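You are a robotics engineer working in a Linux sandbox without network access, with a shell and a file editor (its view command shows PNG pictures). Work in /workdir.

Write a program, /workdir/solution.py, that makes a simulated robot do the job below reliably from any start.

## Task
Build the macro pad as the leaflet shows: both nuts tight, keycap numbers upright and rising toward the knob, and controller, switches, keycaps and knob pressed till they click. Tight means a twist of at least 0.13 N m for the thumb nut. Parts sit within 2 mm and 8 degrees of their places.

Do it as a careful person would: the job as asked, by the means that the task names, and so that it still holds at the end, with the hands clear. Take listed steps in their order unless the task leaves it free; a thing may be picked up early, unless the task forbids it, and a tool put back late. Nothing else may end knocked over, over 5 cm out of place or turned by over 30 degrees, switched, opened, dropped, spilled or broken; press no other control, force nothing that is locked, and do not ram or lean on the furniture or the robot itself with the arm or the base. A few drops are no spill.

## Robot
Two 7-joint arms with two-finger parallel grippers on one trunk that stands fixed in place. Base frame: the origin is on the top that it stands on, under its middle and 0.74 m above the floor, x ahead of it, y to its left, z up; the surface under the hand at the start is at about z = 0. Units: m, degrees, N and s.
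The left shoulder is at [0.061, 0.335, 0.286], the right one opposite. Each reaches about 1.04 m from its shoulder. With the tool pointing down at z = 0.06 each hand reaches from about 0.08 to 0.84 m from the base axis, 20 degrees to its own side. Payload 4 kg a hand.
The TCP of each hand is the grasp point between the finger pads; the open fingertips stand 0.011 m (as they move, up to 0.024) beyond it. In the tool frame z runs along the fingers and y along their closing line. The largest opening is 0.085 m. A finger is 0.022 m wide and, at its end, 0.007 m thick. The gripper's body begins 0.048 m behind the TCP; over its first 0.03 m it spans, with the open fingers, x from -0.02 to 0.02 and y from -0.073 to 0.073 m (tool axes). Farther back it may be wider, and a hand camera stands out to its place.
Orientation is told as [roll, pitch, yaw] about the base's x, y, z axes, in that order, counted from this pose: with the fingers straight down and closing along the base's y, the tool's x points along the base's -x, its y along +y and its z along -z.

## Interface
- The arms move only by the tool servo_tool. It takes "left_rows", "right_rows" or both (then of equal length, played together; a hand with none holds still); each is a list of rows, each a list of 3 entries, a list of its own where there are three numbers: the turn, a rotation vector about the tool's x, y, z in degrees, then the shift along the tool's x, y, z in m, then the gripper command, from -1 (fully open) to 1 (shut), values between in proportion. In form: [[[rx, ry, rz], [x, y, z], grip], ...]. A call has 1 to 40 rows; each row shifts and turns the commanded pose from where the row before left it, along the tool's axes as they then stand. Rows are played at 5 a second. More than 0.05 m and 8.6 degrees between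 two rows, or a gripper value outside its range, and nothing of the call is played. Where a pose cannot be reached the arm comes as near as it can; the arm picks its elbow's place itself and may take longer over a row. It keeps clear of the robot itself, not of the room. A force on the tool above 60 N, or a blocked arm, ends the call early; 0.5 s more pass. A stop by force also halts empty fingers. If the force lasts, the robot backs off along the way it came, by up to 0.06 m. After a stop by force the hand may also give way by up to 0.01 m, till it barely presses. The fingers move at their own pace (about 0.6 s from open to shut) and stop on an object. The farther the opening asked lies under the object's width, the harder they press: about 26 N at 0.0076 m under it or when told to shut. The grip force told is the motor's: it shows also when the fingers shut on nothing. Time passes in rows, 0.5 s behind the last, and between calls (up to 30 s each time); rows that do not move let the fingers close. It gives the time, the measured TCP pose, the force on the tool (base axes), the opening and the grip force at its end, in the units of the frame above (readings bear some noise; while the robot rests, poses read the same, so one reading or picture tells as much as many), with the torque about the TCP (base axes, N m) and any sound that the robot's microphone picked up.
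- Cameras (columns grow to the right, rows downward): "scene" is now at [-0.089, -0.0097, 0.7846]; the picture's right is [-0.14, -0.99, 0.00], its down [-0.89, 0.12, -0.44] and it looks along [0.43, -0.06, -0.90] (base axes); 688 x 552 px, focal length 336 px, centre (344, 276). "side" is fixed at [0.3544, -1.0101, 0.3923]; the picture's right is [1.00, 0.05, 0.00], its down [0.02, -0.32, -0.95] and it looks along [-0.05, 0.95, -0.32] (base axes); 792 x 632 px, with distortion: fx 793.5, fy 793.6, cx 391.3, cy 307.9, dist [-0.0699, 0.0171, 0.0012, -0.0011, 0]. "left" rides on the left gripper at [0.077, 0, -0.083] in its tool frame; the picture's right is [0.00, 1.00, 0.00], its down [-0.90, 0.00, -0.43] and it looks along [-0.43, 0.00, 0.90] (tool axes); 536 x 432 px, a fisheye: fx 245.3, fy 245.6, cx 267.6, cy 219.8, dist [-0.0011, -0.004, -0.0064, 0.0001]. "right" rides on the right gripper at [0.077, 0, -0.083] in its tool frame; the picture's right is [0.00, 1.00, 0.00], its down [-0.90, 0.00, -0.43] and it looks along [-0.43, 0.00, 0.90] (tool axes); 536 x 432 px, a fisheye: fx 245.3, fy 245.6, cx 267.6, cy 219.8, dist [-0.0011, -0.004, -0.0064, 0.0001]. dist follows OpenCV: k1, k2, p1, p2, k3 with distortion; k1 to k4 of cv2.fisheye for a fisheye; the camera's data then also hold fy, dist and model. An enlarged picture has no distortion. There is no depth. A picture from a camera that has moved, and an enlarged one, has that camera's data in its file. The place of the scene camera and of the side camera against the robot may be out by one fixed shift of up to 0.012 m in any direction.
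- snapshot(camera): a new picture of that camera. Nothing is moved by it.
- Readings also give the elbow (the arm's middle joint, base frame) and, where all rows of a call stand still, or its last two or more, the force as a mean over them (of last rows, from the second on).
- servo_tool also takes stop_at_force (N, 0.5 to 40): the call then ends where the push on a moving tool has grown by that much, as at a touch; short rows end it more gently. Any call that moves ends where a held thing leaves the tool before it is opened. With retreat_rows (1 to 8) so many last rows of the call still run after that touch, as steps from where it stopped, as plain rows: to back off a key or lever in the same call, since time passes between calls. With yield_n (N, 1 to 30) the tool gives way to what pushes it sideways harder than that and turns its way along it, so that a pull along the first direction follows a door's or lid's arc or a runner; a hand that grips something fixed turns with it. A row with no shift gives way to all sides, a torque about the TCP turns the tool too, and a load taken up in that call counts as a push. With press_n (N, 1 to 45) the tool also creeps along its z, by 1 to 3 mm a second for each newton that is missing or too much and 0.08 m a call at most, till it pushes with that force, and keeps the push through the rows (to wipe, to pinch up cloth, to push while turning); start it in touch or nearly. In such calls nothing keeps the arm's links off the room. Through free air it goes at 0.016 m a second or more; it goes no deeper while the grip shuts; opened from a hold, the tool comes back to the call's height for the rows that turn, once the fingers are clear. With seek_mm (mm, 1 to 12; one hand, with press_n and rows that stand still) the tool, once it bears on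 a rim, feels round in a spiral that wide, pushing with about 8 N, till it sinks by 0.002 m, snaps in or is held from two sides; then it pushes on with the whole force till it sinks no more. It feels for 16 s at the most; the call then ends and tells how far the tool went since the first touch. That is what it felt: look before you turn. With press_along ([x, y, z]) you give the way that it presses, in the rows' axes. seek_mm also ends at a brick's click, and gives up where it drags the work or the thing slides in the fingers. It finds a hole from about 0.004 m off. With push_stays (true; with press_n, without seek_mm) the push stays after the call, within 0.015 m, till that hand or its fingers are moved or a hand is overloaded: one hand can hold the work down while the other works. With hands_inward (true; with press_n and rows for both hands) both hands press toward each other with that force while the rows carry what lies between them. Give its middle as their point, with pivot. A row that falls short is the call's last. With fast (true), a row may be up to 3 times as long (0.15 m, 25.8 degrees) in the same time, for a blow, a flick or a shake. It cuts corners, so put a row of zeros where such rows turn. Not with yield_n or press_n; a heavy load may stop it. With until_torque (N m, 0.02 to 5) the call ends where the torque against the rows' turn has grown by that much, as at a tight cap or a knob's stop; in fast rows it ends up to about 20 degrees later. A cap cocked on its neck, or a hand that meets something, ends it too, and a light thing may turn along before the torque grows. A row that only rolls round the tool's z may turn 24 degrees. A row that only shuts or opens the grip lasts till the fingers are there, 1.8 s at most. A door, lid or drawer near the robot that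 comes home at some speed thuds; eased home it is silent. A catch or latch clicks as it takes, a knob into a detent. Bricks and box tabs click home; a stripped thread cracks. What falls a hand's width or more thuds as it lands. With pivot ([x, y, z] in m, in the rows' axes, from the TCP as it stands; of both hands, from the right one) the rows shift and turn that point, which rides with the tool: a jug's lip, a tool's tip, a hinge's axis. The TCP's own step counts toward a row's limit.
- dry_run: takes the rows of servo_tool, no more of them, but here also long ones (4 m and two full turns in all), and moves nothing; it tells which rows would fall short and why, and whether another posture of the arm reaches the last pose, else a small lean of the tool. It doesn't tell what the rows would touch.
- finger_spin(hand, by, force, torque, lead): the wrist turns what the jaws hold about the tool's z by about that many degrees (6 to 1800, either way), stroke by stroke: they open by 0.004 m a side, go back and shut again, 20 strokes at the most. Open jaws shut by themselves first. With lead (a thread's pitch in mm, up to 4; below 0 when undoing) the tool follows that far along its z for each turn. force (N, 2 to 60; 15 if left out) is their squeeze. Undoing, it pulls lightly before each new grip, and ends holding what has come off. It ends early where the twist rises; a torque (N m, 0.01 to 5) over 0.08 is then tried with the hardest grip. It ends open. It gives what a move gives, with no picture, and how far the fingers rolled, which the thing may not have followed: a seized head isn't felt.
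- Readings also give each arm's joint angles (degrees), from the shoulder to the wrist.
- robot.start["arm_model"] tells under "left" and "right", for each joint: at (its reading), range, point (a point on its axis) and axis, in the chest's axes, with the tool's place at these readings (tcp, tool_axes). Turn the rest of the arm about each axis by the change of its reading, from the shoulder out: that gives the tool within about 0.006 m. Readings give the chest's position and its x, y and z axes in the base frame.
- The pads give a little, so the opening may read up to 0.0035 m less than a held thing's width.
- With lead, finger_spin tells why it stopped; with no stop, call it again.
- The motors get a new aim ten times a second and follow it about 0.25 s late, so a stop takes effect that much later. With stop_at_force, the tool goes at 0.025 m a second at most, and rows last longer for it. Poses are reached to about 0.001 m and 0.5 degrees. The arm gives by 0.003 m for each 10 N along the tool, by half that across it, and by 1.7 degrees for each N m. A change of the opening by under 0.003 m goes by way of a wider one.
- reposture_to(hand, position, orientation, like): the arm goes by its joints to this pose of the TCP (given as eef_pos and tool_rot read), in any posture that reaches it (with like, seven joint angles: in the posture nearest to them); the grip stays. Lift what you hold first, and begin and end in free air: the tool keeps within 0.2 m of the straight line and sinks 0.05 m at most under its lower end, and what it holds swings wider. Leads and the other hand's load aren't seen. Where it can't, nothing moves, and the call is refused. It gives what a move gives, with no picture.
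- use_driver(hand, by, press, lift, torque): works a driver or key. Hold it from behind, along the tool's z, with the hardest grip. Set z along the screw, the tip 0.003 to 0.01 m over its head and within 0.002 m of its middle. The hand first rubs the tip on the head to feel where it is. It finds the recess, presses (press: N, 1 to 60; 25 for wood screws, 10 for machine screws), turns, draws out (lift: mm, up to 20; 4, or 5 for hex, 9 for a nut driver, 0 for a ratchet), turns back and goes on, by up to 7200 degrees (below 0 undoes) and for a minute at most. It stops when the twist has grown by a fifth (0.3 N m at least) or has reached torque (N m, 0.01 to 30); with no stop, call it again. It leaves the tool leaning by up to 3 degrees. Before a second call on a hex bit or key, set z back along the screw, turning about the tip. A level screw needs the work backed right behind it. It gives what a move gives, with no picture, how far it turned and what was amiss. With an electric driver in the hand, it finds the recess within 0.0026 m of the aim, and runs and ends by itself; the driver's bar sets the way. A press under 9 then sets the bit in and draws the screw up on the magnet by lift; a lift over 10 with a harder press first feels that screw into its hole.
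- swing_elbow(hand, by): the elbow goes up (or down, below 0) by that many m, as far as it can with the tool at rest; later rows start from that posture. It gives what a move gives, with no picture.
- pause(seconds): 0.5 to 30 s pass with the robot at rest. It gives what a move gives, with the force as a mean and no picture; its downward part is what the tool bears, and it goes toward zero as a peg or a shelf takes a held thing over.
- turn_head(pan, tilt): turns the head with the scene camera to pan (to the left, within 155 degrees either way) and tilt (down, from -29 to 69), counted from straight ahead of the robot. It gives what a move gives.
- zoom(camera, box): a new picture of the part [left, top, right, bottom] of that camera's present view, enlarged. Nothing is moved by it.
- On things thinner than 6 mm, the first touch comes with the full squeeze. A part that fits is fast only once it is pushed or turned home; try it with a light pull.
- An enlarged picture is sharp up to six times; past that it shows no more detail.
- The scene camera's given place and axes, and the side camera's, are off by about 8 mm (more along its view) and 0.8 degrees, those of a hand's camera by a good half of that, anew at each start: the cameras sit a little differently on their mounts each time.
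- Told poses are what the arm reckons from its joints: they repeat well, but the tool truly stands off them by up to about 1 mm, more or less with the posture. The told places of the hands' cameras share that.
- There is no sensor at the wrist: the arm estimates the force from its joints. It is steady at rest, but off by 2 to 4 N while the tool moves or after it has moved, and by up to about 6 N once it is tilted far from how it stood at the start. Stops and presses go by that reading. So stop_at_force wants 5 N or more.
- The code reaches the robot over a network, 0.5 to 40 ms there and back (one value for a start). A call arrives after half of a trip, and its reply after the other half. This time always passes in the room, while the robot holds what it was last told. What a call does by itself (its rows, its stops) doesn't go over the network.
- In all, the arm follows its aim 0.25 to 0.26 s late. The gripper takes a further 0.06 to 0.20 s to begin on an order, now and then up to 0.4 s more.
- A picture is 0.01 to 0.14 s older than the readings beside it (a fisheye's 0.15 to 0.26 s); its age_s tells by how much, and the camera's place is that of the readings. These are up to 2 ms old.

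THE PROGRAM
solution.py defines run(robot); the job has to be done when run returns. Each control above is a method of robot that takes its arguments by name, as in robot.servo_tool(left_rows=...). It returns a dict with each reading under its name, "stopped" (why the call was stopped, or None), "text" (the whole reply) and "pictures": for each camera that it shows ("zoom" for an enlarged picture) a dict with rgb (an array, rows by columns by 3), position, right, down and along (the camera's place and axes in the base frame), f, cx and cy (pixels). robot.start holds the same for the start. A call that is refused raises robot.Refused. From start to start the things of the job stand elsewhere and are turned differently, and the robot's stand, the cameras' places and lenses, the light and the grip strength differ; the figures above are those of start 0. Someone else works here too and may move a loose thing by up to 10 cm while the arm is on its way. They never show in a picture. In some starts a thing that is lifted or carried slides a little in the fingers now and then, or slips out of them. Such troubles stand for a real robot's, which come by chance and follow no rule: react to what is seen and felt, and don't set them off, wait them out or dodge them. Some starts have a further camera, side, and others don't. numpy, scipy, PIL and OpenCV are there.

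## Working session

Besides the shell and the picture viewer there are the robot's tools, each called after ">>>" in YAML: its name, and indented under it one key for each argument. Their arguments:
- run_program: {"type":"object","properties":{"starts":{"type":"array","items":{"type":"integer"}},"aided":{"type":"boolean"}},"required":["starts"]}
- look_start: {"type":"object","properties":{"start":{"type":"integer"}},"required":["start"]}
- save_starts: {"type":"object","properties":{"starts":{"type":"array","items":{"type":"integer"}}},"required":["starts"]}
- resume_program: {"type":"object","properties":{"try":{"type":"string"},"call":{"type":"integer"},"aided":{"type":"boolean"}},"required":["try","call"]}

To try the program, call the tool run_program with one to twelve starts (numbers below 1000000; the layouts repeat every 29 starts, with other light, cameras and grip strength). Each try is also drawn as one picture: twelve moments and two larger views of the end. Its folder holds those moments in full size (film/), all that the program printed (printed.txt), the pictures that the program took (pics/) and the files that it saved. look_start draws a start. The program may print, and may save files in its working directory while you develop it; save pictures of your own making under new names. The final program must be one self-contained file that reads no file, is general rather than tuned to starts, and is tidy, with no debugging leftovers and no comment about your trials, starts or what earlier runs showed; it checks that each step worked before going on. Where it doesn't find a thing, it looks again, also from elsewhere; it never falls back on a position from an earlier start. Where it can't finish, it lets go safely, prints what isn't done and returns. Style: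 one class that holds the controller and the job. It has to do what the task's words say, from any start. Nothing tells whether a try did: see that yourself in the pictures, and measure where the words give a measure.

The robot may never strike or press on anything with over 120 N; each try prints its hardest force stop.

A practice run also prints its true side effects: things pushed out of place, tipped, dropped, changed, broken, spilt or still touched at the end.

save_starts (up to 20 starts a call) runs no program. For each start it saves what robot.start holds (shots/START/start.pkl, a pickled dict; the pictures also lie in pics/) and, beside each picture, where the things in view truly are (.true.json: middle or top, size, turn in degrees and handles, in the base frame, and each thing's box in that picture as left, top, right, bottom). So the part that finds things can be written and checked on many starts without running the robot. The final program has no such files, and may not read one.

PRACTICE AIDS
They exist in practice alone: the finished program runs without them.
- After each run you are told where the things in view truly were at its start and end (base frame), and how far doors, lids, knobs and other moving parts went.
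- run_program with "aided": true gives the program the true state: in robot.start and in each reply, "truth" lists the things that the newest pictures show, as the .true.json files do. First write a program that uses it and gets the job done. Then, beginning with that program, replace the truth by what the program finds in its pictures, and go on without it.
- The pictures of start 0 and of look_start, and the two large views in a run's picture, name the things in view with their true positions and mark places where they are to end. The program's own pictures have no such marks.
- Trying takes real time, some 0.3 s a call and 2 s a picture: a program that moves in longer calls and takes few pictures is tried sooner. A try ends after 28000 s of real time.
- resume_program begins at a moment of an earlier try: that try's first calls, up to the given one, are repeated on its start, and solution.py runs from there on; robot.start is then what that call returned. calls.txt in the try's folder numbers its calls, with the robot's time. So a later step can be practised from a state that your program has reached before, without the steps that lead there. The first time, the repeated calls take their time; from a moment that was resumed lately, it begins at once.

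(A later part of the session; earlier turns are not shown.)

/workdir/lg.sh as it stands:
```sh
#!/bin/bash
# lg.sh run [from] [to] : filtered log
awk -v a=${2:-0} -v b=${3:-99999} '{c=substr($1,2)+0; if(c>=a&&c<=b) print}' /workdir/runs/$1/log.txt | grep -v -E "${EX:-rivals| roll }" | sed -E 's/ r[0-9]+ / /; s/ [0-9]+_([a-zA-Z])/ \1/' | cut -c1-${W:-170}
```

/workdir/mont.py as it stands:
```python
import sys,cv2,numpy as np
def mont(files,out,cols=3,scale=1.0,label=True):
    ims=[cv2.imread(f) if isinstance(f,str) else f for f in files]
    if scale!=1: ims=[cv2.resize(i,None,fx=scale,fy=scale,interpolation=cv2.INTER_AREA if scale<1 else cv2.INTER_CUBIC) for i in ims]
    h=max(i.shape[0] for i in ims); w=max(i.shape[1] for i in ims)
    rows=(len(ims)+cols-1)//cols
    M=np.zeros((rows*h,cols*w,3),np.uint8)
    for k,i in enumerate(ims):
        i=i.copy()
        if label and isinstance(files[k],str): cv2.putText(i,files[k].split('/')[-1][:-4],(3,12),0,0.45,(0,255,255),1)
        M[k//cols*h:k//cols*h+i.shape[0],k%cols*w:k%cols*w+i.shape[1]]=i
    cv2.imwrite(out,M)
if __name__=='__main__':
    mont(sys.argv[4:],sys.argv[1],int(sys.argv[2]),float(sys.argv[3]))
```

View /tmp/m.png

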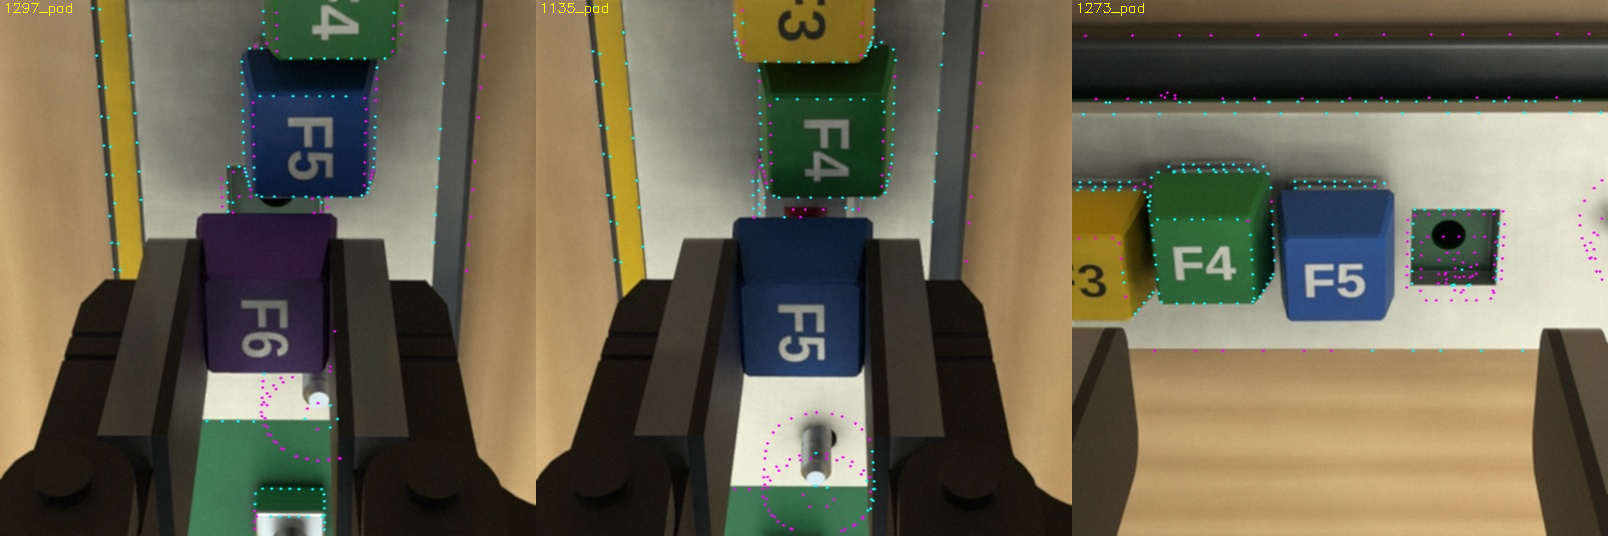

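```bash
cd /workdir; export EX="rivals| roll | via | off | shut | down | refused| pad " W=110; ./lg.sh 037_start62 490 630 | head -14; echo; ./lg.sh 037_start92 500 620 | head -24; echo;  ./lg.sh 037_start105 1711 2126 | head -40; echo;  ./lg.sh 037_start118 1243 1860 | head -50
```

```text
c494 t630 STOP servo_tool DROP the held thing left the tool (([0.40 0.33 0.66] [-1.40 -5.10 -0.70 50.10 -0.40 
c499 t643 controller 0.836 0.442 0.298 [186.9 421.5 10.9] yaw 60.3 tilt 174.9
c502 t651 drag [0.03 -0.03 0] -0.011 (1.200 -0.500 2.100)
c503 t653 dragged [0.03 -0.03 -0.01] (-0.900 1.700 3.900)
c509 t658 controller 0.809 0.507 0.454 [211.6 396.1 13.1] yaw -118.5 tilt 173.0
c512 t666 drag [-0.03 -0.03 0] -0.013 (1.400 0.900 2.800)
c513 t668 dragged [-0.03 -0.03 -0.01] (1.000 -1.000 1.300)
c520 t680 controller 0.821 0.641 0.612 [203.1 390.0 11.8] yaw 46.5 tilt 173.3
c523 t687 drag [-0.03 -0.03 0] -0.013 (1.800 0.600 2.500)
c524 t690 dragged [-0.02 -0.03 -0.01] (3.800 4.600 5.800)
c530 t695 controller 0.839 0.527 0.533 [176.0 360.6 12.3] yaw -149.5 tilt 175.3
c533 t702 drag [-0.01 -0.04 0] -0.011 (1.500 -0.600 5.300)
c534 t707 TEXT servo_tool (right hand out of reach, approached as far as the arm can: row 4 (row 4: the arm wo
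c534 t707 dragged [-0.00 -0.01 -0.01] (0.700 4.600 7.200)

c502 t642 STOP servo_tool DROP the held thing left the tool (([0.52 0.35 0.09] [-2.20 35.30 0 101.60 0.30 42.4
c506 t646 controller 0.815 0.430 0.485 [555.3 341.3 10.5] yaw 154.1 tilt 176.2
c509 t653 drag [0.03 -0.03 0] -0.005 (0.200 -0.600 -0.200)
c510 t656 dragged [0.03 -0.03 -0.02] (-4.000 3.800 8.200)
c515 t659 controller 0.738 0.579 0.538 [552.0 341.2 10.3] yaw 156.5 tilt 176.2
c518 t666 drag [0.03 -0.03 0] -0.005 (-0.200 0.800 0.700)
c519 t668 dragged [0.03 -0.03 -0.02] (-4.300 2.600 6.500)
c524 t672 controller 0.744 0.577 0.545 [548.0 341.7 10.3] yaw 155.3 tilt 175.9
c527 t678 drag [0.03 -0.03 0] -0.005 (1.200 0.500 1.000)
c528 t680 dragged [0.03 -0.03 -0.02] (-5.900 4.400 9.100)
c533 t684 controller 0.743 0.575 0.538 [545.9 341.6 10.3] yaw 156.0 tilt 176.1
c536 t690 drag [0.02 -0.03 0] -0.005 (1.100 0.900 0.300)
c537 t693 dragged [0.02 -0.03 -0.02] (-4.500 3.100 7.700)
c542 t696 controller 0.756 0.593 0.574 [543.2 341.1 10.6] yaw 157.1 tilt 175.6
c545 t703 drag [0.02 -0.03 0] -0.006 (2.300 1.100 -0.900)
c546 t706 dragged [0.02 -0.04 -0.02] (-1.500 7.000 7.100)
c551 t709 controller 0.758 0.607 0.575 [540.5 341.0 10.6] yaw 157.8 tilt 175.6
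c554 t716 drag [0.01 -0.04 0] -0.006 (1.200 -0.900 1.700)
c555 t718 dragged [0.01 -0.04 -0.02] (-2.000 4.400 6.400)
c560 t721 controller 0.766 0.626 0.592 [541.2 340.2 10.7] yaw 157.1 tilt 175.3
c563 t728 drag [0.01 -0.04 0] -0.006 (-0.900 1.500 0.300)
c564 t731 dragged [0.01 -0.04 -0.02] (-1.600 5.900 6.100)
c569 t735 controller 0.791 0.662 0.600 [537.6 340.7 10.4] yaw 154.6 tilt 176.1
c572 t743 drag [0.01 -0.04 0] -0.005 (-0.400 -0.100 -0.100)

c1711 t2193 STOP reposture_to DROP the held thing left the tool (([0.20 0.19 0.09] [2.20 41.70 -25.60 120.40 -
c1720 t2202 pad 0.712 [-1.61 -1.32 -1.03] [142.1 85.5 -0.4] yaw 67.4 tilt 0.1
c1720 t2202 seated 0.172 [-0.1 -0.3 3.9] yaw 8.1 tilt 0.6
c1725 t2213 knob 0.873 0.893 0.863 [200.1 218.4 16.0] yaw -0.1 tilt 179.9
c1728 t2220 drag [0.01 0.04 0] -0.009 (1.500 0.000 1.100)
c1729 t2223 dragged [0.01 0.04 -0.02] (1.700 -1.500 0.400)
c1734 t2226 knob 0.612 0.679 0.624 [199.7 221.0 0.9] yaw 3.3 tilt 0.2
c1734 t2226 grasp right seat (71 0) 6 0.687 0.684 0.865 0.024 [76 48 -0 75 -0 57 -5]
c1738 t2234 close 0.647 [198.3 221.0 0.8] yaw 3.3 tilt 0.3
c1748 t2244 held 0.582 [0.15 -0.74 0.14] [0.37 0.16 0.04] 0.018
c1748 t2244 seating 0.017 0.003 0.053 [76 44 -0 84 -0 53 -1] 179.780
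c1751 t2246 held 0.604 [0.26 0.01 -0.33] [0.18 -0.07 0.04] 0.018
c1755 t2249 held 0.582 [-0.20 -0.13 -0.12] [-0.03 -0.06 -0.03] 0.018
c1755 t2249 pad 0.607 [0.47 0.98 0.06] [142.5 86.4 -0.4] yaw 67.5 tilt 0.1
c1757 t2252 set in stopped in row 5 (right [0.25 0.45 11.04] (2.000 0.800 0.900)
c1759 t2252 held 0.582 [0.02 0.03 0.10] [0.02 0.01 0.10] 0.018
c1760 t2253 seating 0.004 0.003 0.052 [76 44 -0 83 0 53 -2] 179.730
c1764 t2256 held 0.652 [0.24 0.28 0.12] [0.02 -0.01 -0.03] 0.018
c1764 t2256 pad 0.600 [0.10 0.16 -0.08] [142.6 86.6 -0.4] yaw 67.5 tilt 0.1
c1769 t2261 set in stopped in row 5 (right [0.91 -0.06 10.73] (1.300 0.700 -0.300)
c1771 t2262 held 0.575 [-0.50 -0.26 0.21] [-0.09 -0.02 -0.04] 0.018
c1772 t2263 seating 0.005 0.003 0.052 [76 44 -0 83 0 53 -2] 179.795
c1776 t2266 held 0.589 [0.37 0.06 -0.10] [0.02 -0.06 -0.06] 0.018
c1776 t2266 pad 0.623 [-0.01 -0.18 -0.04] [142.6 86.4 -0.5] yaw 67.6 tilt 0.1
c1778 t2268 set in stopped in row 5 (right [-0.11 -0.16 10.73] (1.800 0.500 0.400)
c1780 t2270 held 0.628 [-0.31 0.06 0.06] [0.02 0.10 0.09] 0.018
c1791 t2281 knob 0.767 0.774 0.810 [395.7 -24.7 16.0] yaw -7.0 tilt 179.7
c1794 t2288 drag [0.04 0 0] -0.009 (0.900 0.000 1.400)
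c1795 t2291 dragged [0.04 0.00 -0.01] (1.400 0.800 0.800)
c1800 t2294 knob 0.622 0.758 0.742 [406.2 -25.0 0.8] yaw -3.6 tilt 0.3
c1800 t2294 grasp right seat (49 0) 0 0.687 0.008 0.105 0.047 [41 36 -0 101 0 44 7]
c1804 t2299 close 0.622 [406.3 -24.5 0.9] yaw -6.4 tilt 0.3
c1814 t2308 held 0.573 [0.31 -0.87 -0.41] [0.33 -0.04 0.79] 0.019
c1814 t2308 seating 0.071 0.003 0.052 [76 43 -0 85 -0 51 30] 179.699
c1817 t2312 held 0.571 [0.02 0.56 0.03] [0.16 0.13 0.55] 0.019
c1821 t2315 held 0.622 [0.10 -0.29 -0.08] [0.16 -0.22 0.32] 0.019
c1821 t2315 pad 0.699 [0.30 -0.31 -0.14] [142.9 86.1 -0.6] yaw 67.3 tilt 0.1
c1823 t2317 set in stopped in row 4 (right [0.35 0.14 11.14] (1.100 -0.100 1.600)
c1825 t2318 held 0.603 [-0.04 0.37 0.25] [-0.08 0.06 0.23] 0.019
c1826 t2319 seating 0.005 0.003 0.052 [76 43 -0 86 0 51 30] 179.601

c1243 t1620 STOP reposture_to DROP the held thing left the tool (([0.40 0.33 0.66] [1.90 -5 1.40 50 0.50 105.1
c1250 t1628 pad 0.525 [0.39 -0.51 -0.78] [265.2 -29.5 -0.8] yaw -88.1 tilt 0.1
c1250 t1628 seated 0.241 [0.3 0.5 7.4] yaw -0.4 tilt 2.2
c1254 t1631 knob 0.293 0.531 0.695 [326.3 -144.0 19.2] yaw 115.9 tilt 90.3
c1255 t1631 knob 0.273 0.434 0.314 [274.0 -145.9 16.7] yaw -3.8 tilt 175.4
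c1256 t1631 knob 0.424 0.781 0.268 [246.4 -107.8 32.7] yaw 92.0 tilt 89.0
c1260 t1643 knob 0.298 0.605 0.351 [12.9 -357.8 10.0] yaw 101.6 tilt 89.9
c1261 t1643 knob 0.154 0.789 0.259 [15.8 -321.1 10.4] yaw -169.4 tilt 89.9
c1265 t1653 knob 0.237 0.698 0.359 [476.0 -187.5 38.4] yaw -1.5 tilt 175.8
c1266 t1653 knob 0.314 0.433 0.205 [282.2 -151.6 20.2] yaw 83.5 tilt 87.1
c1270 t1658 knob 0.187 0.658 0.335 [486.8 -112.3 10.4] yaw -79.5 tilt 91.7
c1284 t1670 knob 0.366 -0.011 0.656 [327.4 -139.5 30.9] yaw 119.9 tilt 85.0
c1285 t1670 knob 0.556 0.615 0.191 [285.0 -145.9 32.2] yaw 91.9 tilt 94.3
c1285 t1670 grasp right move (1 -15) 2 0.941 2.491 5.828 0.043 [30 29 -0 118 -10 46 -21]
c1289 t1683 close 0.265 [291.7 -147.3 34.2] yaw 91.6 tilt 95.3
c1295 t1690 knob 0.257 0.427 0.325 [259.9 -137.0 16.8] yaw 3.7 tilt 174.7
c1296 t1690 knob 0.232 0.280 0.185 [289.1 -149.5 37.9] yaw 1.1 tilt 178.1
c1297 t1690 knob 0.228 0.714 0.346 [246.6 -107.1 0.6] yaw -0.4 tilt 3.6
c1302 t1706 knob 0.225 0.696 0.442 [468.6 212.4 30.7] yaw -111.3 tilt 89.8
c1307 t1719 knob 0.288 0.603 0.342 [15.6 -371.4 32.3] yaw 100.9 tilt 89.9
c1311 t1731 knob 0.178 0.870 0.499 [22.2 316.1 10.1] yaw -0.1 tilt 90.3
c1312 t1731 knob 0.120 0.847 0.342 [43.8 279.1 32.5] yaw -24.6 tilt 90.8
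c1313 t1731 knob 0.113 0.835 0.308 [52.3 278.7 32.2] yaw -4.9 tilt 90.9
c1328 t1746 knob 0.236 0.610 0.656 [326.6 -147.2 19.8] yaw 118.6 tilt 87.1
c1329 t1746 knob 0.555 0.607 0.192 [285.0 -146.3 32.1] yaw 91.9 tilt 94.5
c1329 t1746 grasp right move (181 45) 2 0.789 3.657 6.825 0.029 [10 52 -19 91 -3 80 155]
c1333 t1753 close 0.558 [283.3 -146.0 34.1] yaw 91.9 tilt 93.9
c1343 t1764 knob 0.162 0.427 0.325 [272.1 -143.3 25.1] yaw -3.1 tilt 179.6
c1344 t1764 knob 0.253 0.796 0.278 [274.0 -105.9 20.5] yaw 96.3 tilt 92.4
c1345 t1764 knob 0.484 0.755 0.289 [255.6 -114.5 9.9] yaw -178.0 tilt 84.3
c1349 t1775 knob 0.293 0.607 0.350 [13.2 -357.8 10.3] yaw 101.1 tilt 89.4
c1354 t1788 knob 0.213 0.698 0.447 [466.9 214.7 19.3] yaw -159.6 tilt 86.0
c1355 t1788 knob 0.282 0.700 0.246 [574.2 258.8 39.4] yaw -1.9 tilt 173.0
c1361 t1802 knob 0.181 0.865 0.497 [22.2 315.4 10.2] yaw -0.3 tilt 90.6
c1362 t1802 knob 0.151 0.847 0.272 [22.1 314.0 10.5] yaw 179.9 tilt 89.3
c1363 t1802 knob 0.117 0.835 0.338 [45.9 278.6 32.4] yaw -25.9 tilt 90.3
c1378 t1818 knob 0.260 0.669 0.650 [326.1 -143.6 10.0] yaw 121.0 tilt 87.1
c1379 t1818 knob 0.552 0.619 0.187 [285.1 -146.1 32.3] yaw 91.9 tilt 94.3
c1379 t1818 grasp right move (181 30) 0 0.904 4.531 7.665 0.037 [10 41 -23 105 1 63 150]
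c1383 t1824 close 0.178 [290.0 -145.4 34.0] yaw 93.4 tilt 90.5
c1389 t1829 knob 0.225 0.429 0.318 [270.0 -140.5 27.1] yaw 1.0 tilt 179.7
c1390 t1829 knob 0.257 0.792 0.283 [272.4 -106.7 32.1] yaw 92.7 tilt 92.1
c1391 t1829 knob 0.494 0.750 0.292 [255.7 -114.4 10.0] yaw -178.1 tilt 84.6
c1395 t1841 knob 0.289 0.601 0.342 [13.2 -358.2 10.3] yaw 100.9 tilt 89.4
c1400 t1854 knob 0.231 0.690 0.439 [468.7 212.2 31.2] yaw -111.4 tilt 90.2
c1406 t1866 knob 0.183 0.866 0.505 [22.2 314.9 10.2] yaw -0.1 tilt 90.7
c1407 t1866 knob 0.132 0.844 0.344 [47.3 302.3 10.3] yaw -12.1 tilt 91.1
c1408 t1866 knob 0.151 0.847 0.272 [22.2 313.2 10.4] yaw 179.9 tilt 89.7
c1423 t1882 knob 0.263 0.655 0.653 [326.0 -143.4 10.0] yaw 120.9 tilt 87.4
c1424 t1882 knob 0.555 0.618 0.199 [285.2 -145.9 32.4] yaw 91.9 tilt 94.5
```

```bash
cd /workdir; python3 mont.py /tmp/m.png 4 0.75 runs/037_start118/dbg/{1254_knob,1284_knob,1285_knob}.jpg runs/037_start105/dbg/{1725_knob,1734_knob}.jpg runs/037_start62/dbg/530_controller.jpg $(ls runs/037_start133/dbg/*plate.jpg | sed -n '3p;8p'); export EX="rivals| roll | via | off | shut | refused| pad " W=110; ./lg.sh 037_start133 149 300 | head -50; cat src/p1_shapes.py
```

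```text
c149 t195 STOP servo_tool DROP the held thing left the tool (([0.40 0.33 0.66] [2.30 -4.80 2.30 49.70 0.10 105
c156 t200 plate 0.987 0.608 0.590 [301.8 74.4 10.9] yaw -92.7 tilt 0.9
c156 t200 grasp right seat (-93 0) 0 0.377 2.328 2.395 0.029 [58 35 -0 102 -0 43 -151]
c160 t206 close 0.982 [301.8 75.1 10.9] yaw -92.8 tilt 1.3
c165 t210 down stopped in row 6 (right [0.14 -0.16 5.37] (1.100 0.000 0.200)
c169 t215 plate 0.985 0.598 0.596 [301.9 74.2 10.8] yaw -92.8 tilt 0.6
c169 t215 grasp right seat (-93 0) 0 0.337 2.778 2.851 0.029 [56 33 -0 107 -0 40 -149]
c173 t221 close 0.979 [302.0 75.2 10.9] yaw -92.8 tilt 1.2
c176 t224 down stopped in row 5 (right [0.83 -0.11 5.12] (0.400 -1.100 0.000)
c180 t229 plate 0.986 0.598 0.600 [301.9 74.0 10.7] yaw -92.8 tilt 0.6
c180 t229 grasp right seat (-93 0) 0 0.339 3.139 3.216 0.029 [61 39 -0 93 -0 47 -153]
c184 t235 close 0.981 [302.0 74.9 11.3] yaw -92.8 tilt 1.2
c186 t238 down stopped in row 5 (right [0.57 -0.13 5.01] (1.300 -0.700 -0.800)
c190 t242 plate 0.985 0.602 0.613 [301.9 74.4 10.7] yaw -92.8 tilt 0.9
c190 t242 grasp right seat (87 0) 0 0.379 3.109 3.476 0.028 [58 35 -0 102 -0 43 29]
c194 t255 close 0.983 [302.8 74.4 11.0] yaw -92.8 tilt 1.2
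c196 t258 down stopped in row 5 (right [-0.12 0.06 5.80] (-0.400 0.800 0.600)
c200 t262 plate 0.989 0.582 0.582 [302.5 74.9 11.0] yaw -92.8 tilt 0.8
c200 t262 grasp right seat (87 0) 0 0.385 3.070 3.181 0.029 [60 38 -0 96 -0 46 27]
c204 t267 close 0.983 [302.5 74.4 10.9] yaw -92.8 tilt 1.2
c209 t272 down stopped in row 5 (right [0.35 -0.28 5.64] (0.600 0.300 1.100)
c213 t276 plate 0.989 0.585 0.572 [302.8 74.7 11.2] yaw -92.8 tilt 0.8
c213 t276 grasp right seat (87 0) 0 0.384 4.876 4.939 0.029 [58 35 -0 102 -0 43 29]
c217 t282 close 0.982 [302.8 74.7 11.2] yaw -92.8 tilt 1.2
c220 t285 down stopped in row 5 (right [-0.04 -0.24 5.36] (-0.700 -0.200 -2.500)
c224 t290 plate 0.989 0.577 0.572 [302.7 74.6 11.0] yaw -92.8 tilt 0.9
c224 t290 grasp right seat (87 0) 0 0.379 5.054 5.107 0.029 [61 39 -0 93 -0 47 27]
c228 t295 close 0.984 [302.6 74.4 10.9] yaw -92.8 tilt 1.2
c230 t298 down stopped in row 6 (right [0.65 0.11 5.59] (-0.400 0.400 1.000)
c234 t302 plate 0.989 0.579 0.535 [302.5 74.9 11.1] yaw -92.8 tilt 0.8
c234 t302 grasp right seat (87 0) 0 0.382 5.644 5.693 0.029 [61 41 -0 90 -0 49 26]
c238 t307 close 0.979 [302.7 74.2 10.7] yaw -92.8 tilt 1.2
c240 t310 down stopped in row 5 (right [0.13 -0.07 5.89] (2.100 -0.200 0.700)
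c244 t314 plate 0.989 0.584 0.579 [302.6 74.8 11.1] yaw -92.8 tilt 0.7
c244 t314 grasp right seat (-93 0) 0 0.335 5.913 6.288 0.029 [58 35 -0 102 -0 43 -151]
c248 t327 close 0.983 [301.9 74.9 10.8] yaw -92.8 tilt 1.2
c250 t330 down stopped in row 5 (right [0.59 0.15 5.14] (0.300 -0.300 1.100)
c254 t334 plate 0.986 0.598 0.597 [302.0 74.2 10.8] yaw -92.8 tilt 0.5
c254 t334 grasp right seat (87 0) 0 0.344 3.470 3.786 0.029 [56 33 -0 107 -0 40 31]
c258 t346 close 0.980 [302.6 74.4 11.2] yaw -92.7 tilt 0.9
c260 t349 down stopped in row 5 (right [-0.19 0.05 5.17] (-0.200 -1.200 0.700)
c264 t353 plate 0.989 0.577 0.579 [302.7 74.6 11.4] yaw -92.8 tilt 1.1
c264 t353 grasp right seat (-93 0) 0 0.370 6.890 7.208 0.029 [61 39 -0 93 -0 47 -153]
c268 t365 close 0.981 [301.9 74.9 11.2] yaw -92.8 tilt 1.3
c273 t370 down stopped in row 5 (right [0.01 0.06 5.30] (0.600 0.400 0.100)
c277 t374 plate 0.987 0.606 0.604 [301.8 74.3 11.0] yaw -92.7 tilt 0.8
c277 t374 grasp right seat (-93 0) 0 0.330 5.370 5.443 0.029 [56 33 -0 107 0 40 -149]
c281 t380 close 0.977 [301.9 75.1 10.8] yaw -92.8 tilt 1.2
c283 t383 down stopped in row 5 (right [0.17 -0.33 5.27] (0.000 0.400 1.600)
c287 t387 plate 0.985 0.600 0.590 [301.8 74.3 11.1] yaw -92.8 tilt 0.6

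# ---------------------------------------------------------------- shapes

def oblong(half_x, half_y, cut=0.0, at=(0, 0)):
    """Counterclockwise outline of a rectangle, with its corners cut off if asked."""
    x, y = half_x, half_y
    half = [(x, -y + cut), (x, y - cut), (x - cut, y), (-x + cut, y)] if cut else [(x, -y), (x, y)]
    return np.vstack([half, np.negative(half)]) + at


def ring(radius, at=(0, 0), sides=24, start=0.0):
    angles = np.radians(start) + np.arange(sides) * 2 * np.pi / sides
    return radius * np.c_[np.cos(angles), np.sin(angles)] + at


def solid(colour, lower, z0, z1, upper=None, edges="bst"):
    """A convex body between two outlines. The edges that show: bottom, top, and sharp or round sides."""
    low = np.c_[lower, np.full(len(lower), z0)] * MM
    high = np.c_[lower if upper is None else upper, np.full(len(lower), z1)] * MM
    low_next, high_next = np.roll(low, -1, 0), np.roll(high, -1, 0)
    sides = unit(np.cross(low_next - low, high - low))
    tops = np.tile(UP, (len(low), 1))
    kinds = {"b": (low, low_next, sides, -tops, False), "t": (high, high_next, sides, tops, False),
             "s": (low, high, sides, np.roll(sides, 1, 0), False), "r": (low, high, sides, np.roll(sides, 1, 0), True)}
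    planes = np.vstack([np.c_[sides, -np.sum(sides * low, 1)], [0, 0, 1, -z1 * MM], [0, 0, -1, z0 * MM]])
    return Record(colour=colour, lines=[kinds[kind] for kind in edges], planes=planes, corners=np.vstack([low, high]))


def block(x0, x1, y0, y1, top, bottom=0.0):
    """An upright box, given in m."""
    return solid(None, np.array([(x1, y0), (x1, y1), (x0, y1), (x0, y0)]) / MM, bottom / MM, top / MM, edges="t")


def mark(colour, outline, z, facing=1):
    """An outline drawn on a flat face, or the rim of a hole in it."""
    points = np.c_[outline, np.full(len(outline), z)] * MM
    normals = np.tile(UP * facing, (len(points), 1))
    return Record(colour=colour, lines=[(points, np.roll(points, -1, 0), normals, normals, False)],
                  planes=None, corners=points)


def placed(pieces, pose):
    """The pieces, moved by the pose."""
    axes, result = pose[:3, :3].T, []
    for piece in pieces:
        lines = [(apply(pose, starts), apply(pose, ends), firsts @ axes, seconds @ axes, rounded)
                 for starts, ends, firsts, seconds, rounded in piece.lines]
        result.append(Record(colour=piece.colour, lines=lines, corners=apply(pose, piece.corners),
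                             planes=None if piece.planes is None else piece.planes @ inverse(pose)))
    return result


def edge_model(pieces, spacing):
    """Points along the pieces' edges, each with its direction and the normals of the faces beside it."""
    rows = []
    for piece in pieces:
        for starts, ends, firsts, seconds, rounded in piece.lines:
            counts = np.linalg.norm(ends - starts, axis=1) / (spacing * MM)
            counts = np.maximum(1, np.minimum(counts, 20 + counts / 4) + 0.37).astype(int)
            line = np.repeat(np.arange(len(counts)), counts)
            share = (np.arange(len(line)) - (np.cumsum(counts) - counts)[line] + 0.5) / counts[line]
            steps = (ends - starts)[line]
            rows.append(np.c_[starts[line] + share[:, None] * steps, unit(steps), firsts[line], seconds[line],
                              np.full(len(line), rounded)])
    rows = np.vstack(rows)
    bodies = [piece for piece in pieces if piece.planes is not None]
    return Record(pieces=pieces, points=rows[:, :3], along=rows[:, 3:6], first=rows[:, 6:9], second=rows[:, 9:12],
                  rounded=rows[:, 12] > 0, planes=np.vstack([body.planes for body in bodies]),
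                  starts=np.cumsum([0] + [len(body.planes) for body in bodies[:-1]]),
                  corners=np.vstack([body.corners for body in bodies]))


def hidden(model, points, eye):
    """Which points the model's bodies hide from the eye (all in the model's frame)."""
    outside = points @ model.planes[:, :3].T + model.planes[:, 3] + 0.04 * MM
    rate = (eye - points) @ model.planes[:, :3].T
    crossing = -outside / np.where(np.abs(rate) < 1e-12, 1e-12, rate)
    enter = np.maximum.reduceat(np.where(rate < 0, crossing, 0.0), model.starts, axis=1)
    leave = np.minimum.reduceat(np.where(rate >= 0, crossing, 1.0), model.starts, axis=1)
    return (enter < leave).any(1)


def gaps(model, points):
    """About how far each point lies outside the model's bodies."""
    outside = points @ model.planes[:, :3].T + model.planes[:, 3]
    return np.maximum.reduceat(outside, model.starts, axis=1).min(1)
```

View /tmp/m.png

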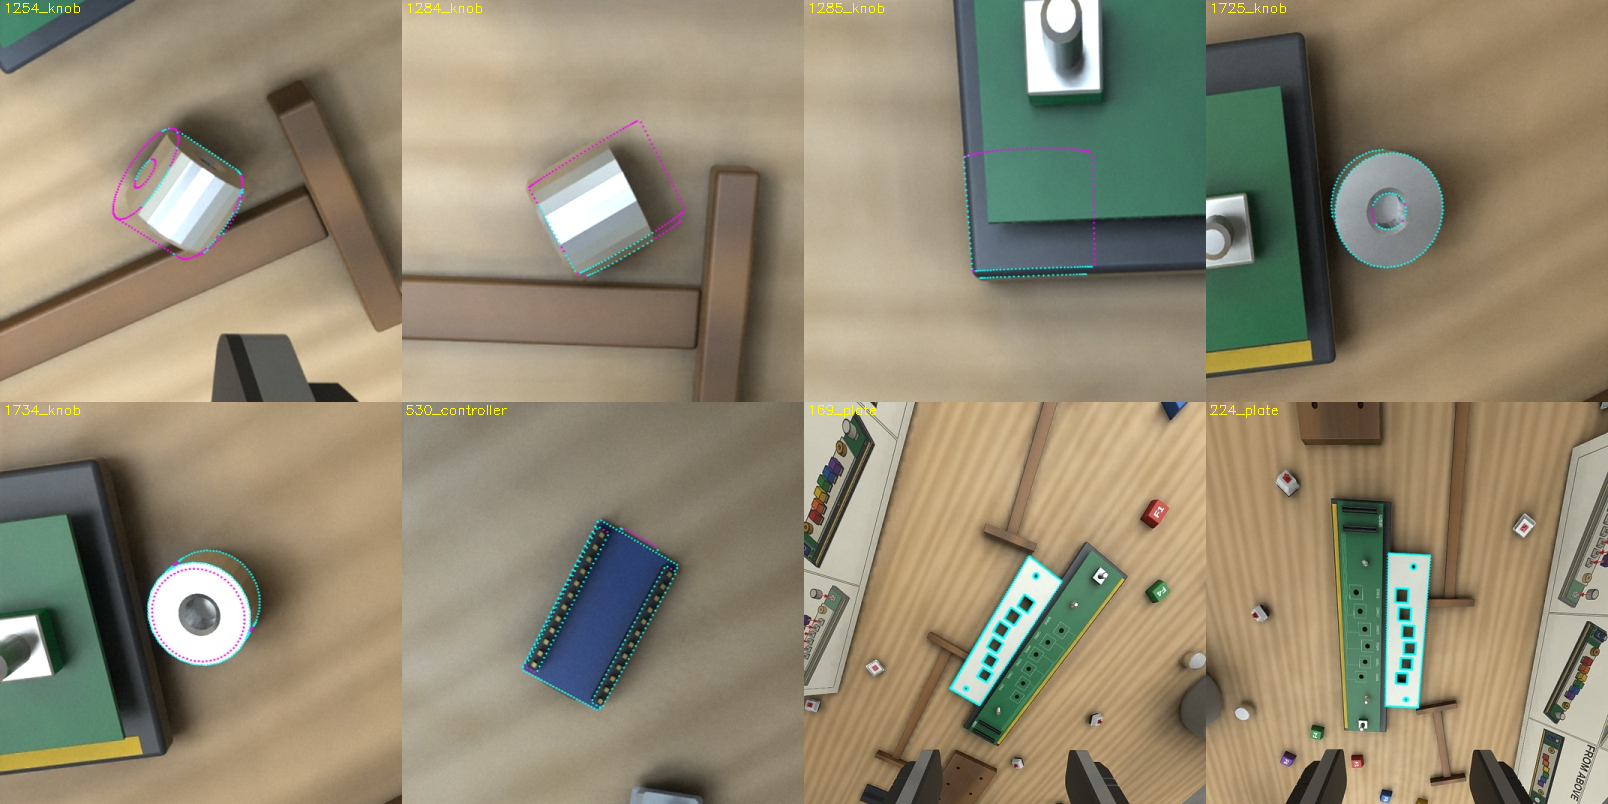

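```bash
cd /workdir; for r in runs/037_*; do grep -n "left the tool" $r/log.txt | grep -v DROP | cut -d: -f1 | while read n; do echo "== $r"; sed -n "$((n-5)),$((n))p" $r/log.txt | grep -E "grasp|shut|held |STOP|DROP" | sed -E 's/ t[0-9]+ r[0-9]+//; s/the commanded pose is now the measured one//; s/[0-9]+_held/held/' | cut -c1-125; done; done
```

```text
== runs/037_start100
c122 grasp right seat (88 0) 0 0.346 0.516 0.966 0.052 [46 37 -0 99 -0 45 42]
c129 shut 0.044 39.200 (1.300 -0.600 -0.400)
c131 STOP servo_tool stopped in row 2 (right hand): the held thing left the tool;  (([0.40 0.33 0.66] [3.40 -5.10 3.20 50.10 
== runs/037_start100
c917 shut 0.017 38.900 (1.200 0.300 1.000)
c921 held 0.816 [0.28 0.46 0.12] [-0.10 0.48 0.08] 0.017
c922 STOP reposture_to stopped (left hand): the held thing left the tool;  (([0.43 -0.15 0.09] [53.10 50.90 1.20 67.90 -1.10 
== runs/037_start100
c1237 grasp right seat (167 31) 8 0.617 1.303 1.685 0.019 [30 33 -28 130 -25 35 134]
c1246 shut 0.020 38.900 (-0.300 1.300 -1.900)
c1247 STOP servo_tool DROP the held thing left the tool (([0.40 0.33 0.66] [3.20 -4.90 2.90 49.90 0.30 105.20 89.90]) ([0.09 
c1248 STOP servo_tool stopped in row 2 (right hand): the held thing left the tool;  (([0.40 0.33 0.66] [3.20 -4.90 2.90 49.90
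== runs/037_start105
c50 grasp right move (68 0) 0 0.579 0.701 3.983 0.022 [70 43 -0 85 -0 52 -2]
c58 shut 0.012 22.200 (0.300 -0.300 -0.500)
c61 STOP reposture_to stopped (right hand): the held thing left the tool;  (([0.40 0.33 0.66] [0 -5.10 0.20 50.10 -0.10 105 9
== runs/037_start105
c1077 shut 0.016 21.600 (0.800 0.100 0.100)
c1081 held 0.840 [0.77 -1.32 -0.07] [-1.40 2.02 -5.27] 0.016
c1082 STOP reposture_to stopped (right hand): the held thing left the tool;  (([0.40 0.33 0.66] [1.90 -4.90 1.80 49.80 0.20 1
== runs/037_start105
c1257 shut 0.016 21.300 (1.600 -0.700 2.200)
c1262 held 0.708 [-0.30 0.15 -0.38] [6.18 -0.17 0.88] 0.016
c1264 STOP reposture_to stopped (right hand): the held thing left the tool;  (([0.40 0.33 0.66] [3.20 -4.90 2.70 49.90 0.50 1
== runs/037_start116
c44 grasp left move (48 -7) 0 0.467 1.471 4.566 0.032 [71 27 0 121 -12 30 -108]
c51 shut 0.020 37.000 (0.800 -1.600 2.300)
c57 held 0.765 [0.76 1.01 5.70] [-2.26 -1.42 -0.00] 0.020
c59 STOP servo_tool stopped in row 1 (left hand): the held thing left the tool;  (([0.16 -0.01 0.09] [70.90 29.10 1.50 115.90
== runs/037_start116
c65 grasp left move (64 1) 0 0.480 2.734 5.921 0.017 [76 25 0 123 2 33 -141]
c72 shut 0.020 36.900 (-1.000 -1.600 -1.400)
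c74 STOP servo_tool stopped in row 2 (left hand): the held thing left the tool;  (([0.15 0.00 0.05] [77.50 30.90 2.50 125.40 
== runs/037_start119
c1346 grasp left seat (210 0) 2 0.687 0.060 0.341 0.016 [80 30 0 114 -0 37 70]
c1356 shut 0.020 23.900 (1.000 -1.500 -2.000)
c1357 STOP servo_tool DROP the held thing left the tool (([0.13 -0.06 0.04] [78.30 36.30 -2.40 115.60 2.50 28.30 67.60]) ([0.
c1358 STOP servo_tool stopped in row 2 (left hand): the held thing left the tool;  (([0.13 -0.06 0.04] [78.30 36.10 -2.40 115
== runs/037_start62
c1152 shut 0.017 34.800 (-0.500 0.200 0.700)
c1156 held 0.804 [0.23 -0.79 0.17] [1.75 0.27 0.08] 0.017
c1157 STOP reposture_to stopped (right hand): the held thing left the tool;  (([0.40 0.33 0.66] [4.50 -5 3.80 49.80 0.60 105.
== runs/037_start62
c1234 grasp left seat (-68 0) 2 0.660 0.147 0.404 0.046 [72 41 0 89 -0 50 -4]
c1241 shut 0.017 35.200 (0.700 -1.600 0.600)
c1243 STOP servo_tool stopped in row 3 (left hand): the held thing left the tool;  (([0.22 -0.16 0.04] [71.30 45.70 0 91.20 -
== runs/037_start64
c602 shut 0.013 39.100 (-1.600 2.100 2.600)
c607 held 0.689 [0.47 -0.15 0.45] [-1.07 -1.87 -0.05] 0.013
c608 STOP reposture_to stopped (left hand): the held thing left the tool;  (([0.52 0.40 0.09] [-22.40 30.10 -2.90 128.90 72.1
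== runs/037_start74
c540 STOP servo_tool stopped in row 1 (right hand): the held thing left the tool;  (([0.40 0.33 0.66] [-0.80 -4.90 -0.30 49.8
== runs/037_start74
c1257 shut 0.017 27.400 (-1.600 2.200 -2.400)
c1261 held 0.804 [0.20 -0.51 -0.46] [0.15 0.26 0.42] 0.017
c1262 STOP reposture_to stopped (right hand): the held thing left the tool;  (([0.40 0.33 0.66] [1.20 -5.20 1.10 50.30 0.30 1
== runs/037_start74
c1605 shut 0.018 26.600 (0.900 3.000 -0.300)
c1610 held 0.391 [-0.00 -0.72 0.16] [-0.34 1.05 -0.20] 0.018
c1611 STOP reposture_to stopped (right hand): the held thing left the tool;  (([0.40 0.33 0.66] [-0.30 -5 0 50.10 -0.20 104.9
== runs/037_start92
c173 grasp left seat (60 0) 0 0.743 0.001 0.153 0.042 [77 53 0 63 -0 64 -137]
c180 shut 0.018 33.400 (1.500 0.400 -0.200)
c183 STOP reposture_to stopped (left hand): the held thing left the tool;  (([0.20 -0.27 0.09] [77 52.90 0.90 63.30 -0.60 63.
== runs/037_start92
c671 grasp right seat (162 30) 0 0.667 0.526 1.096 0.017 [40 39 -0 106 -31 56 144]
c681 shut 0.013 33.600 (0.400 1.300 5.200)
c682 STOP servo_tool DROP the held thing left the tool (([0.40 0.33 0.66] [-1.40 -5.10 -1 50.20 0 104.70 90.20]) ([0.23 0.01 
c683 STOP servo_tool stopped in row 2 (right hand): the held thing left the tool;  (([0.40 0.33 0.66] [-1.40 -5.10 -1 50.20 0
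== runs/037_start92
c921 shut 0.017 33.600 (0.800 -0.300 2.500)
c925 held 0.885 [-0.32 -0.55 0.57] [0.50 0.23 0.02] 0.017
c926 STOP reposture_to stopped (right hand): the held thing left the tool;  (([0.40 0.33 0.66] [0 -4.90 0.40 49.70 -0.30 105.
```

```bash
cd /workdir; export EX="rivals| roll | via | off | refused| pad " W=130; ./lg.sh 037_start116 20 220 | head -50; python3 mont.py /tmp/m.png 3 0.8 $(ls runs/037_start116/pics/*scene.png | sed -n 3p) $(ls runs/037_start116/dbg/*board.jpg | sed -n '2,6p')
```

```text
c20 t26 base 0.862 0.668 0.744 [131.6 -42.6 0.7] yaw -106.8 tilt 0.1
c20 t26 scene error [-10.25 8.85]
c20 t26 ===== 0 board
c23 t35 board 0.881 0.694 0.733 [300.9 -33.1 8.2] yaw 72.9 tilt 16.7
c23 t35 grasp left move (-17 17) 0 0.473 0.829 4.570 0.048 [76 36 0 104 26 34 -80]
c28 t52 close 0.775 [301.9 -32.6 6.1] yaw 72.6 tilt 17.0
c31 t56 down None [0.14 0.11 0.29] (-0.800 -0.800 -0.200)
c32 t57 shut 0.020 36.300 (-2.000 -1.600 -0.100)
c38 t61 held 0.714 [-0.05 -0.40 -0.22] [0.28 -0.42 -0.14] 0.020
c40 t72 STOP reposture_to DROP the held thing left the tool (([0.17 -0.01 0.09] [74.80 26.30 1.80 120.90 0.40 32.90 -145.20]) ([0.
c44 t76 board 0.808 0.683 0.717 [67.2 34.7 9.2] yaw 138.0 tilt 6.8
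c44 t76 grasp left move (48 -7) 0 0.467 1.471 4.566 0.032 [71 27 0 121 -12 30 -108]
c48 t83 close 0.824 [67.0 34.1 9.8] yaw 138.4 tilt 7.4
c50 t86 down None [-0.16 0.11 -0.19] (-0.900 -0.500 1.000)
c51 t87 shut 0.020 37.000 (0.800 -1.600 2.300)
c57 t90 held 0.765 [0.76 1.01 5.70] [-2.26 -1.42 -0.00] 0.020
c59 t96 STOP servo_tool stopped in row 1 (left hand): the held thing left the tool; the commanded pose is now the measured one (([
c65 t105 board 0.806 0.670 0.686 [47.5 54.5 6.5] yaw 153.6 tilt 3.0
c65 t105 grasp left move (64 1) 0 0.480 2.734 5.921 0.017 [76 25 0 123 2 33 -141]
c69 t112 close 0.807 [47.0 53.8 6.0] yaw 153.5 tilt 3.3
c71 t115 down None [-0.32 0.39 -0.58] (-1.300 0.600 0.900)
c72 t116 shut 0.020 36.900 (-1.000 -1.600 -1.400)
c74 t118 STOP servo_tool stopped in row 2 (left hand): the held thing left the tool; the commanded pose is now the measured one ((
c77 t122 board 0.796 0.689 0.680 [44.6 58.0 6.4] yaw 152.0 tilt 2.9
c77 t122 grasp left move (62 0) 0 0.478 2.845 6.153 0.014 [76 24 0 125 0 31 -138]
c81 t129 close 0.803 [44.2 57.3 5.7] yaw 151.8 tilt 3.0
c83 t132 down None [0.28 -0.12 -0.34] (-0.700 -1.700 1.000)
c84 t133 shut 0.020 36.600 (-1.200 -1.600 1.200)
c89 t136 held 0.673 [-1.03 0.28 -0.42] [1.61 -1.67 -0.06] 0.020
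c96 t149 board 0.843 0.644 0.672 [79.5 40.0 7.8] yaw 149.1 tilt 3.6
c96 t149 grasp left move (59 1) 0 0.468 1.170 4.237 0.035 [73 27 0 118 2 35 -133]
c100 t156 close 0.798 [79.5 39.4 7.3] yaw 149.1 tilt 3.8
c103 t159 down None [0.14 0.54 -0.17] (-1.200 -0.500 -0.700)
c104 t160 shut 0.020 36.900 (0.300 -0.300 -0.100)
c109 t163 held 0.746 [0.82 0.08 -2.32] [2.58 -0.82 0.16] 0.020
c129 t196 board 0.864 0.460 0.516 [74.9 39.5 7.7] yaw 147.9 tilt 3.6
c129 t196 grasp right move (58 2) 0 0.471 1.381 4.541 0.034 [71 23 -0 127 1 28 -14]
c133 t202 close 0.823 [74.6 38.8 8.0] yaw 147.8 tilt 3.7
c135 t205 down None [0.25 0.01 -0.14] (-0.200 -0.800 -1.200)
c136 t206 shut 0.020 36.900 (0.000 -0.600 -0.800)
c141 t209 held 0.709 [-0.02 -0.09 -0.25] [1.32 -0.38 -0.15] 0.020
c218 t364 FAILED board the board is nowhere to be seen
```

View /tmp/m.png

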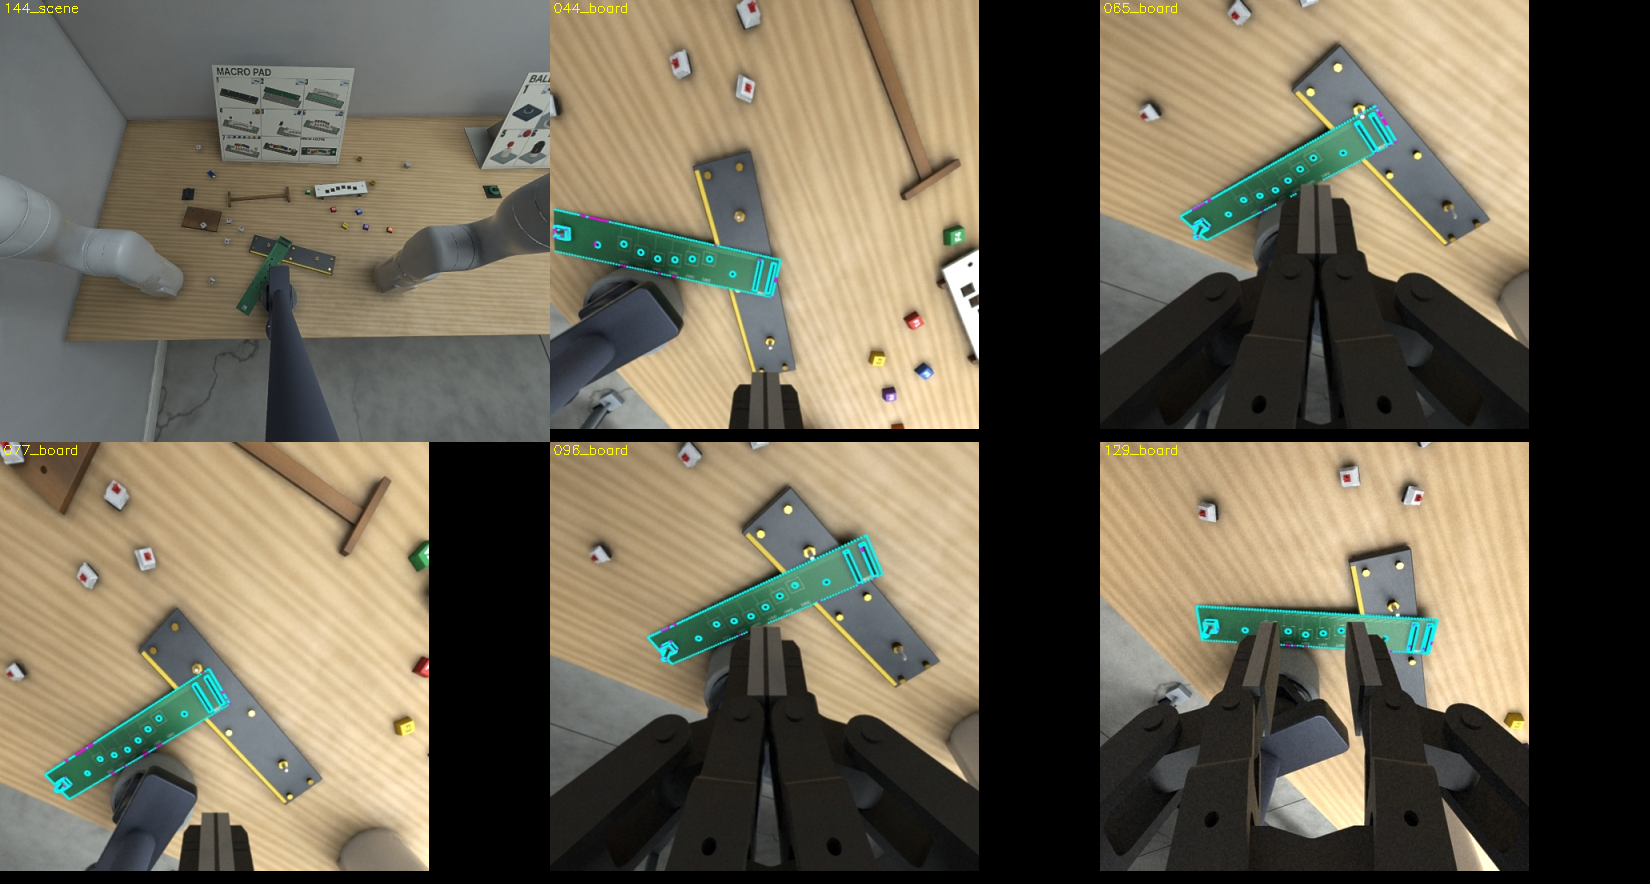

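```bash
cd /workdir; sed -n 141,160p runs/037_start116/calls.txt | tr '\n' ';'; grep -E "^c1(4|5)" runs/037_start116/log.txt | cut -c1-200; ls runs/037_start116/pics/*png | grep -A12 -E "1[89][0-9]_" | tr '\n' ' ' | sed 's#runs/037_start116/pics/##g' | cut -c1-600; python3 - <<'EOF'
import json,glob,os
L=sorted(glob.glob('/workdir/runs/037_start116/pics/*_zoom.json'))
W=[f for f in L if 450<json.load(open(f))['f']<600 and json.load(open(f))['position'][2]<0.6]
print(len(W)); os.system('python3 /workdir/mont.py /tmp/m.png 4 0.7 '+' '.join(f[:-5]+'.png' for f in W[-14:-6]))
EOF
```

```text
141 208.8 s zoom;142 208.8 s zoom;143 212.7 s reposture_to;144 213.4 s servo_tool;145 214.7 s servo_tool;146 215.6 s servo_tool;147 218.0 s reposture_to;148 219.1 s pause;149 219.1 s zoom;150 226.4 s reposture_to;151 227.4 s turn_head;152 228.5 s pause;153 228.5 s snapshot;154 228.6 s zoom;155 228.6 s zoom;156 228.7 s zoom;157 228.7 s zoom;158 228.8 s zoom;159 228.8 s zoom;160 236.0 s reposture_to;c141 t209 r246 141_held 0.709 [-0.02 -0.09 -0.25] [1.32 -0.38 -0.15] 0.020
180_zoom.png 181_zoom.png 182_zoom.png 183_zoom.png 184_zoom.png 185_zoom.png 188_zoom.png 193_zoom.png 198_zoom.png 202_zoom.png 206_zoom.png 210_zoom.png 216_zoom.png 220_zoom.png 225_zoom.png 229_zoom.png 233_zoom.png 237_zoom.png 240_zoom.png 244_zoom.png 248_zoom.png 
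5Traceback (most recent call last):
  File "/workdir/mont.py", line 14, in <module>
    mont(sys.argv[4:],sys.argv[1],int(sys.argv[2]),float(sys.argv[3]))
    ~~~~^^^^^^^^^^^^^^^^^^^^^^^^^^^^^^^^^^^^^^^^^^^^^^^^^^^^^^^^^^^^^^
  File "/workdir/mont.py", line 5, in mont
    h=max(i.shape[0] for i in ims); w=max(i.shape[1] for i in ims)
ValueError: max() iterable argument is empty
```

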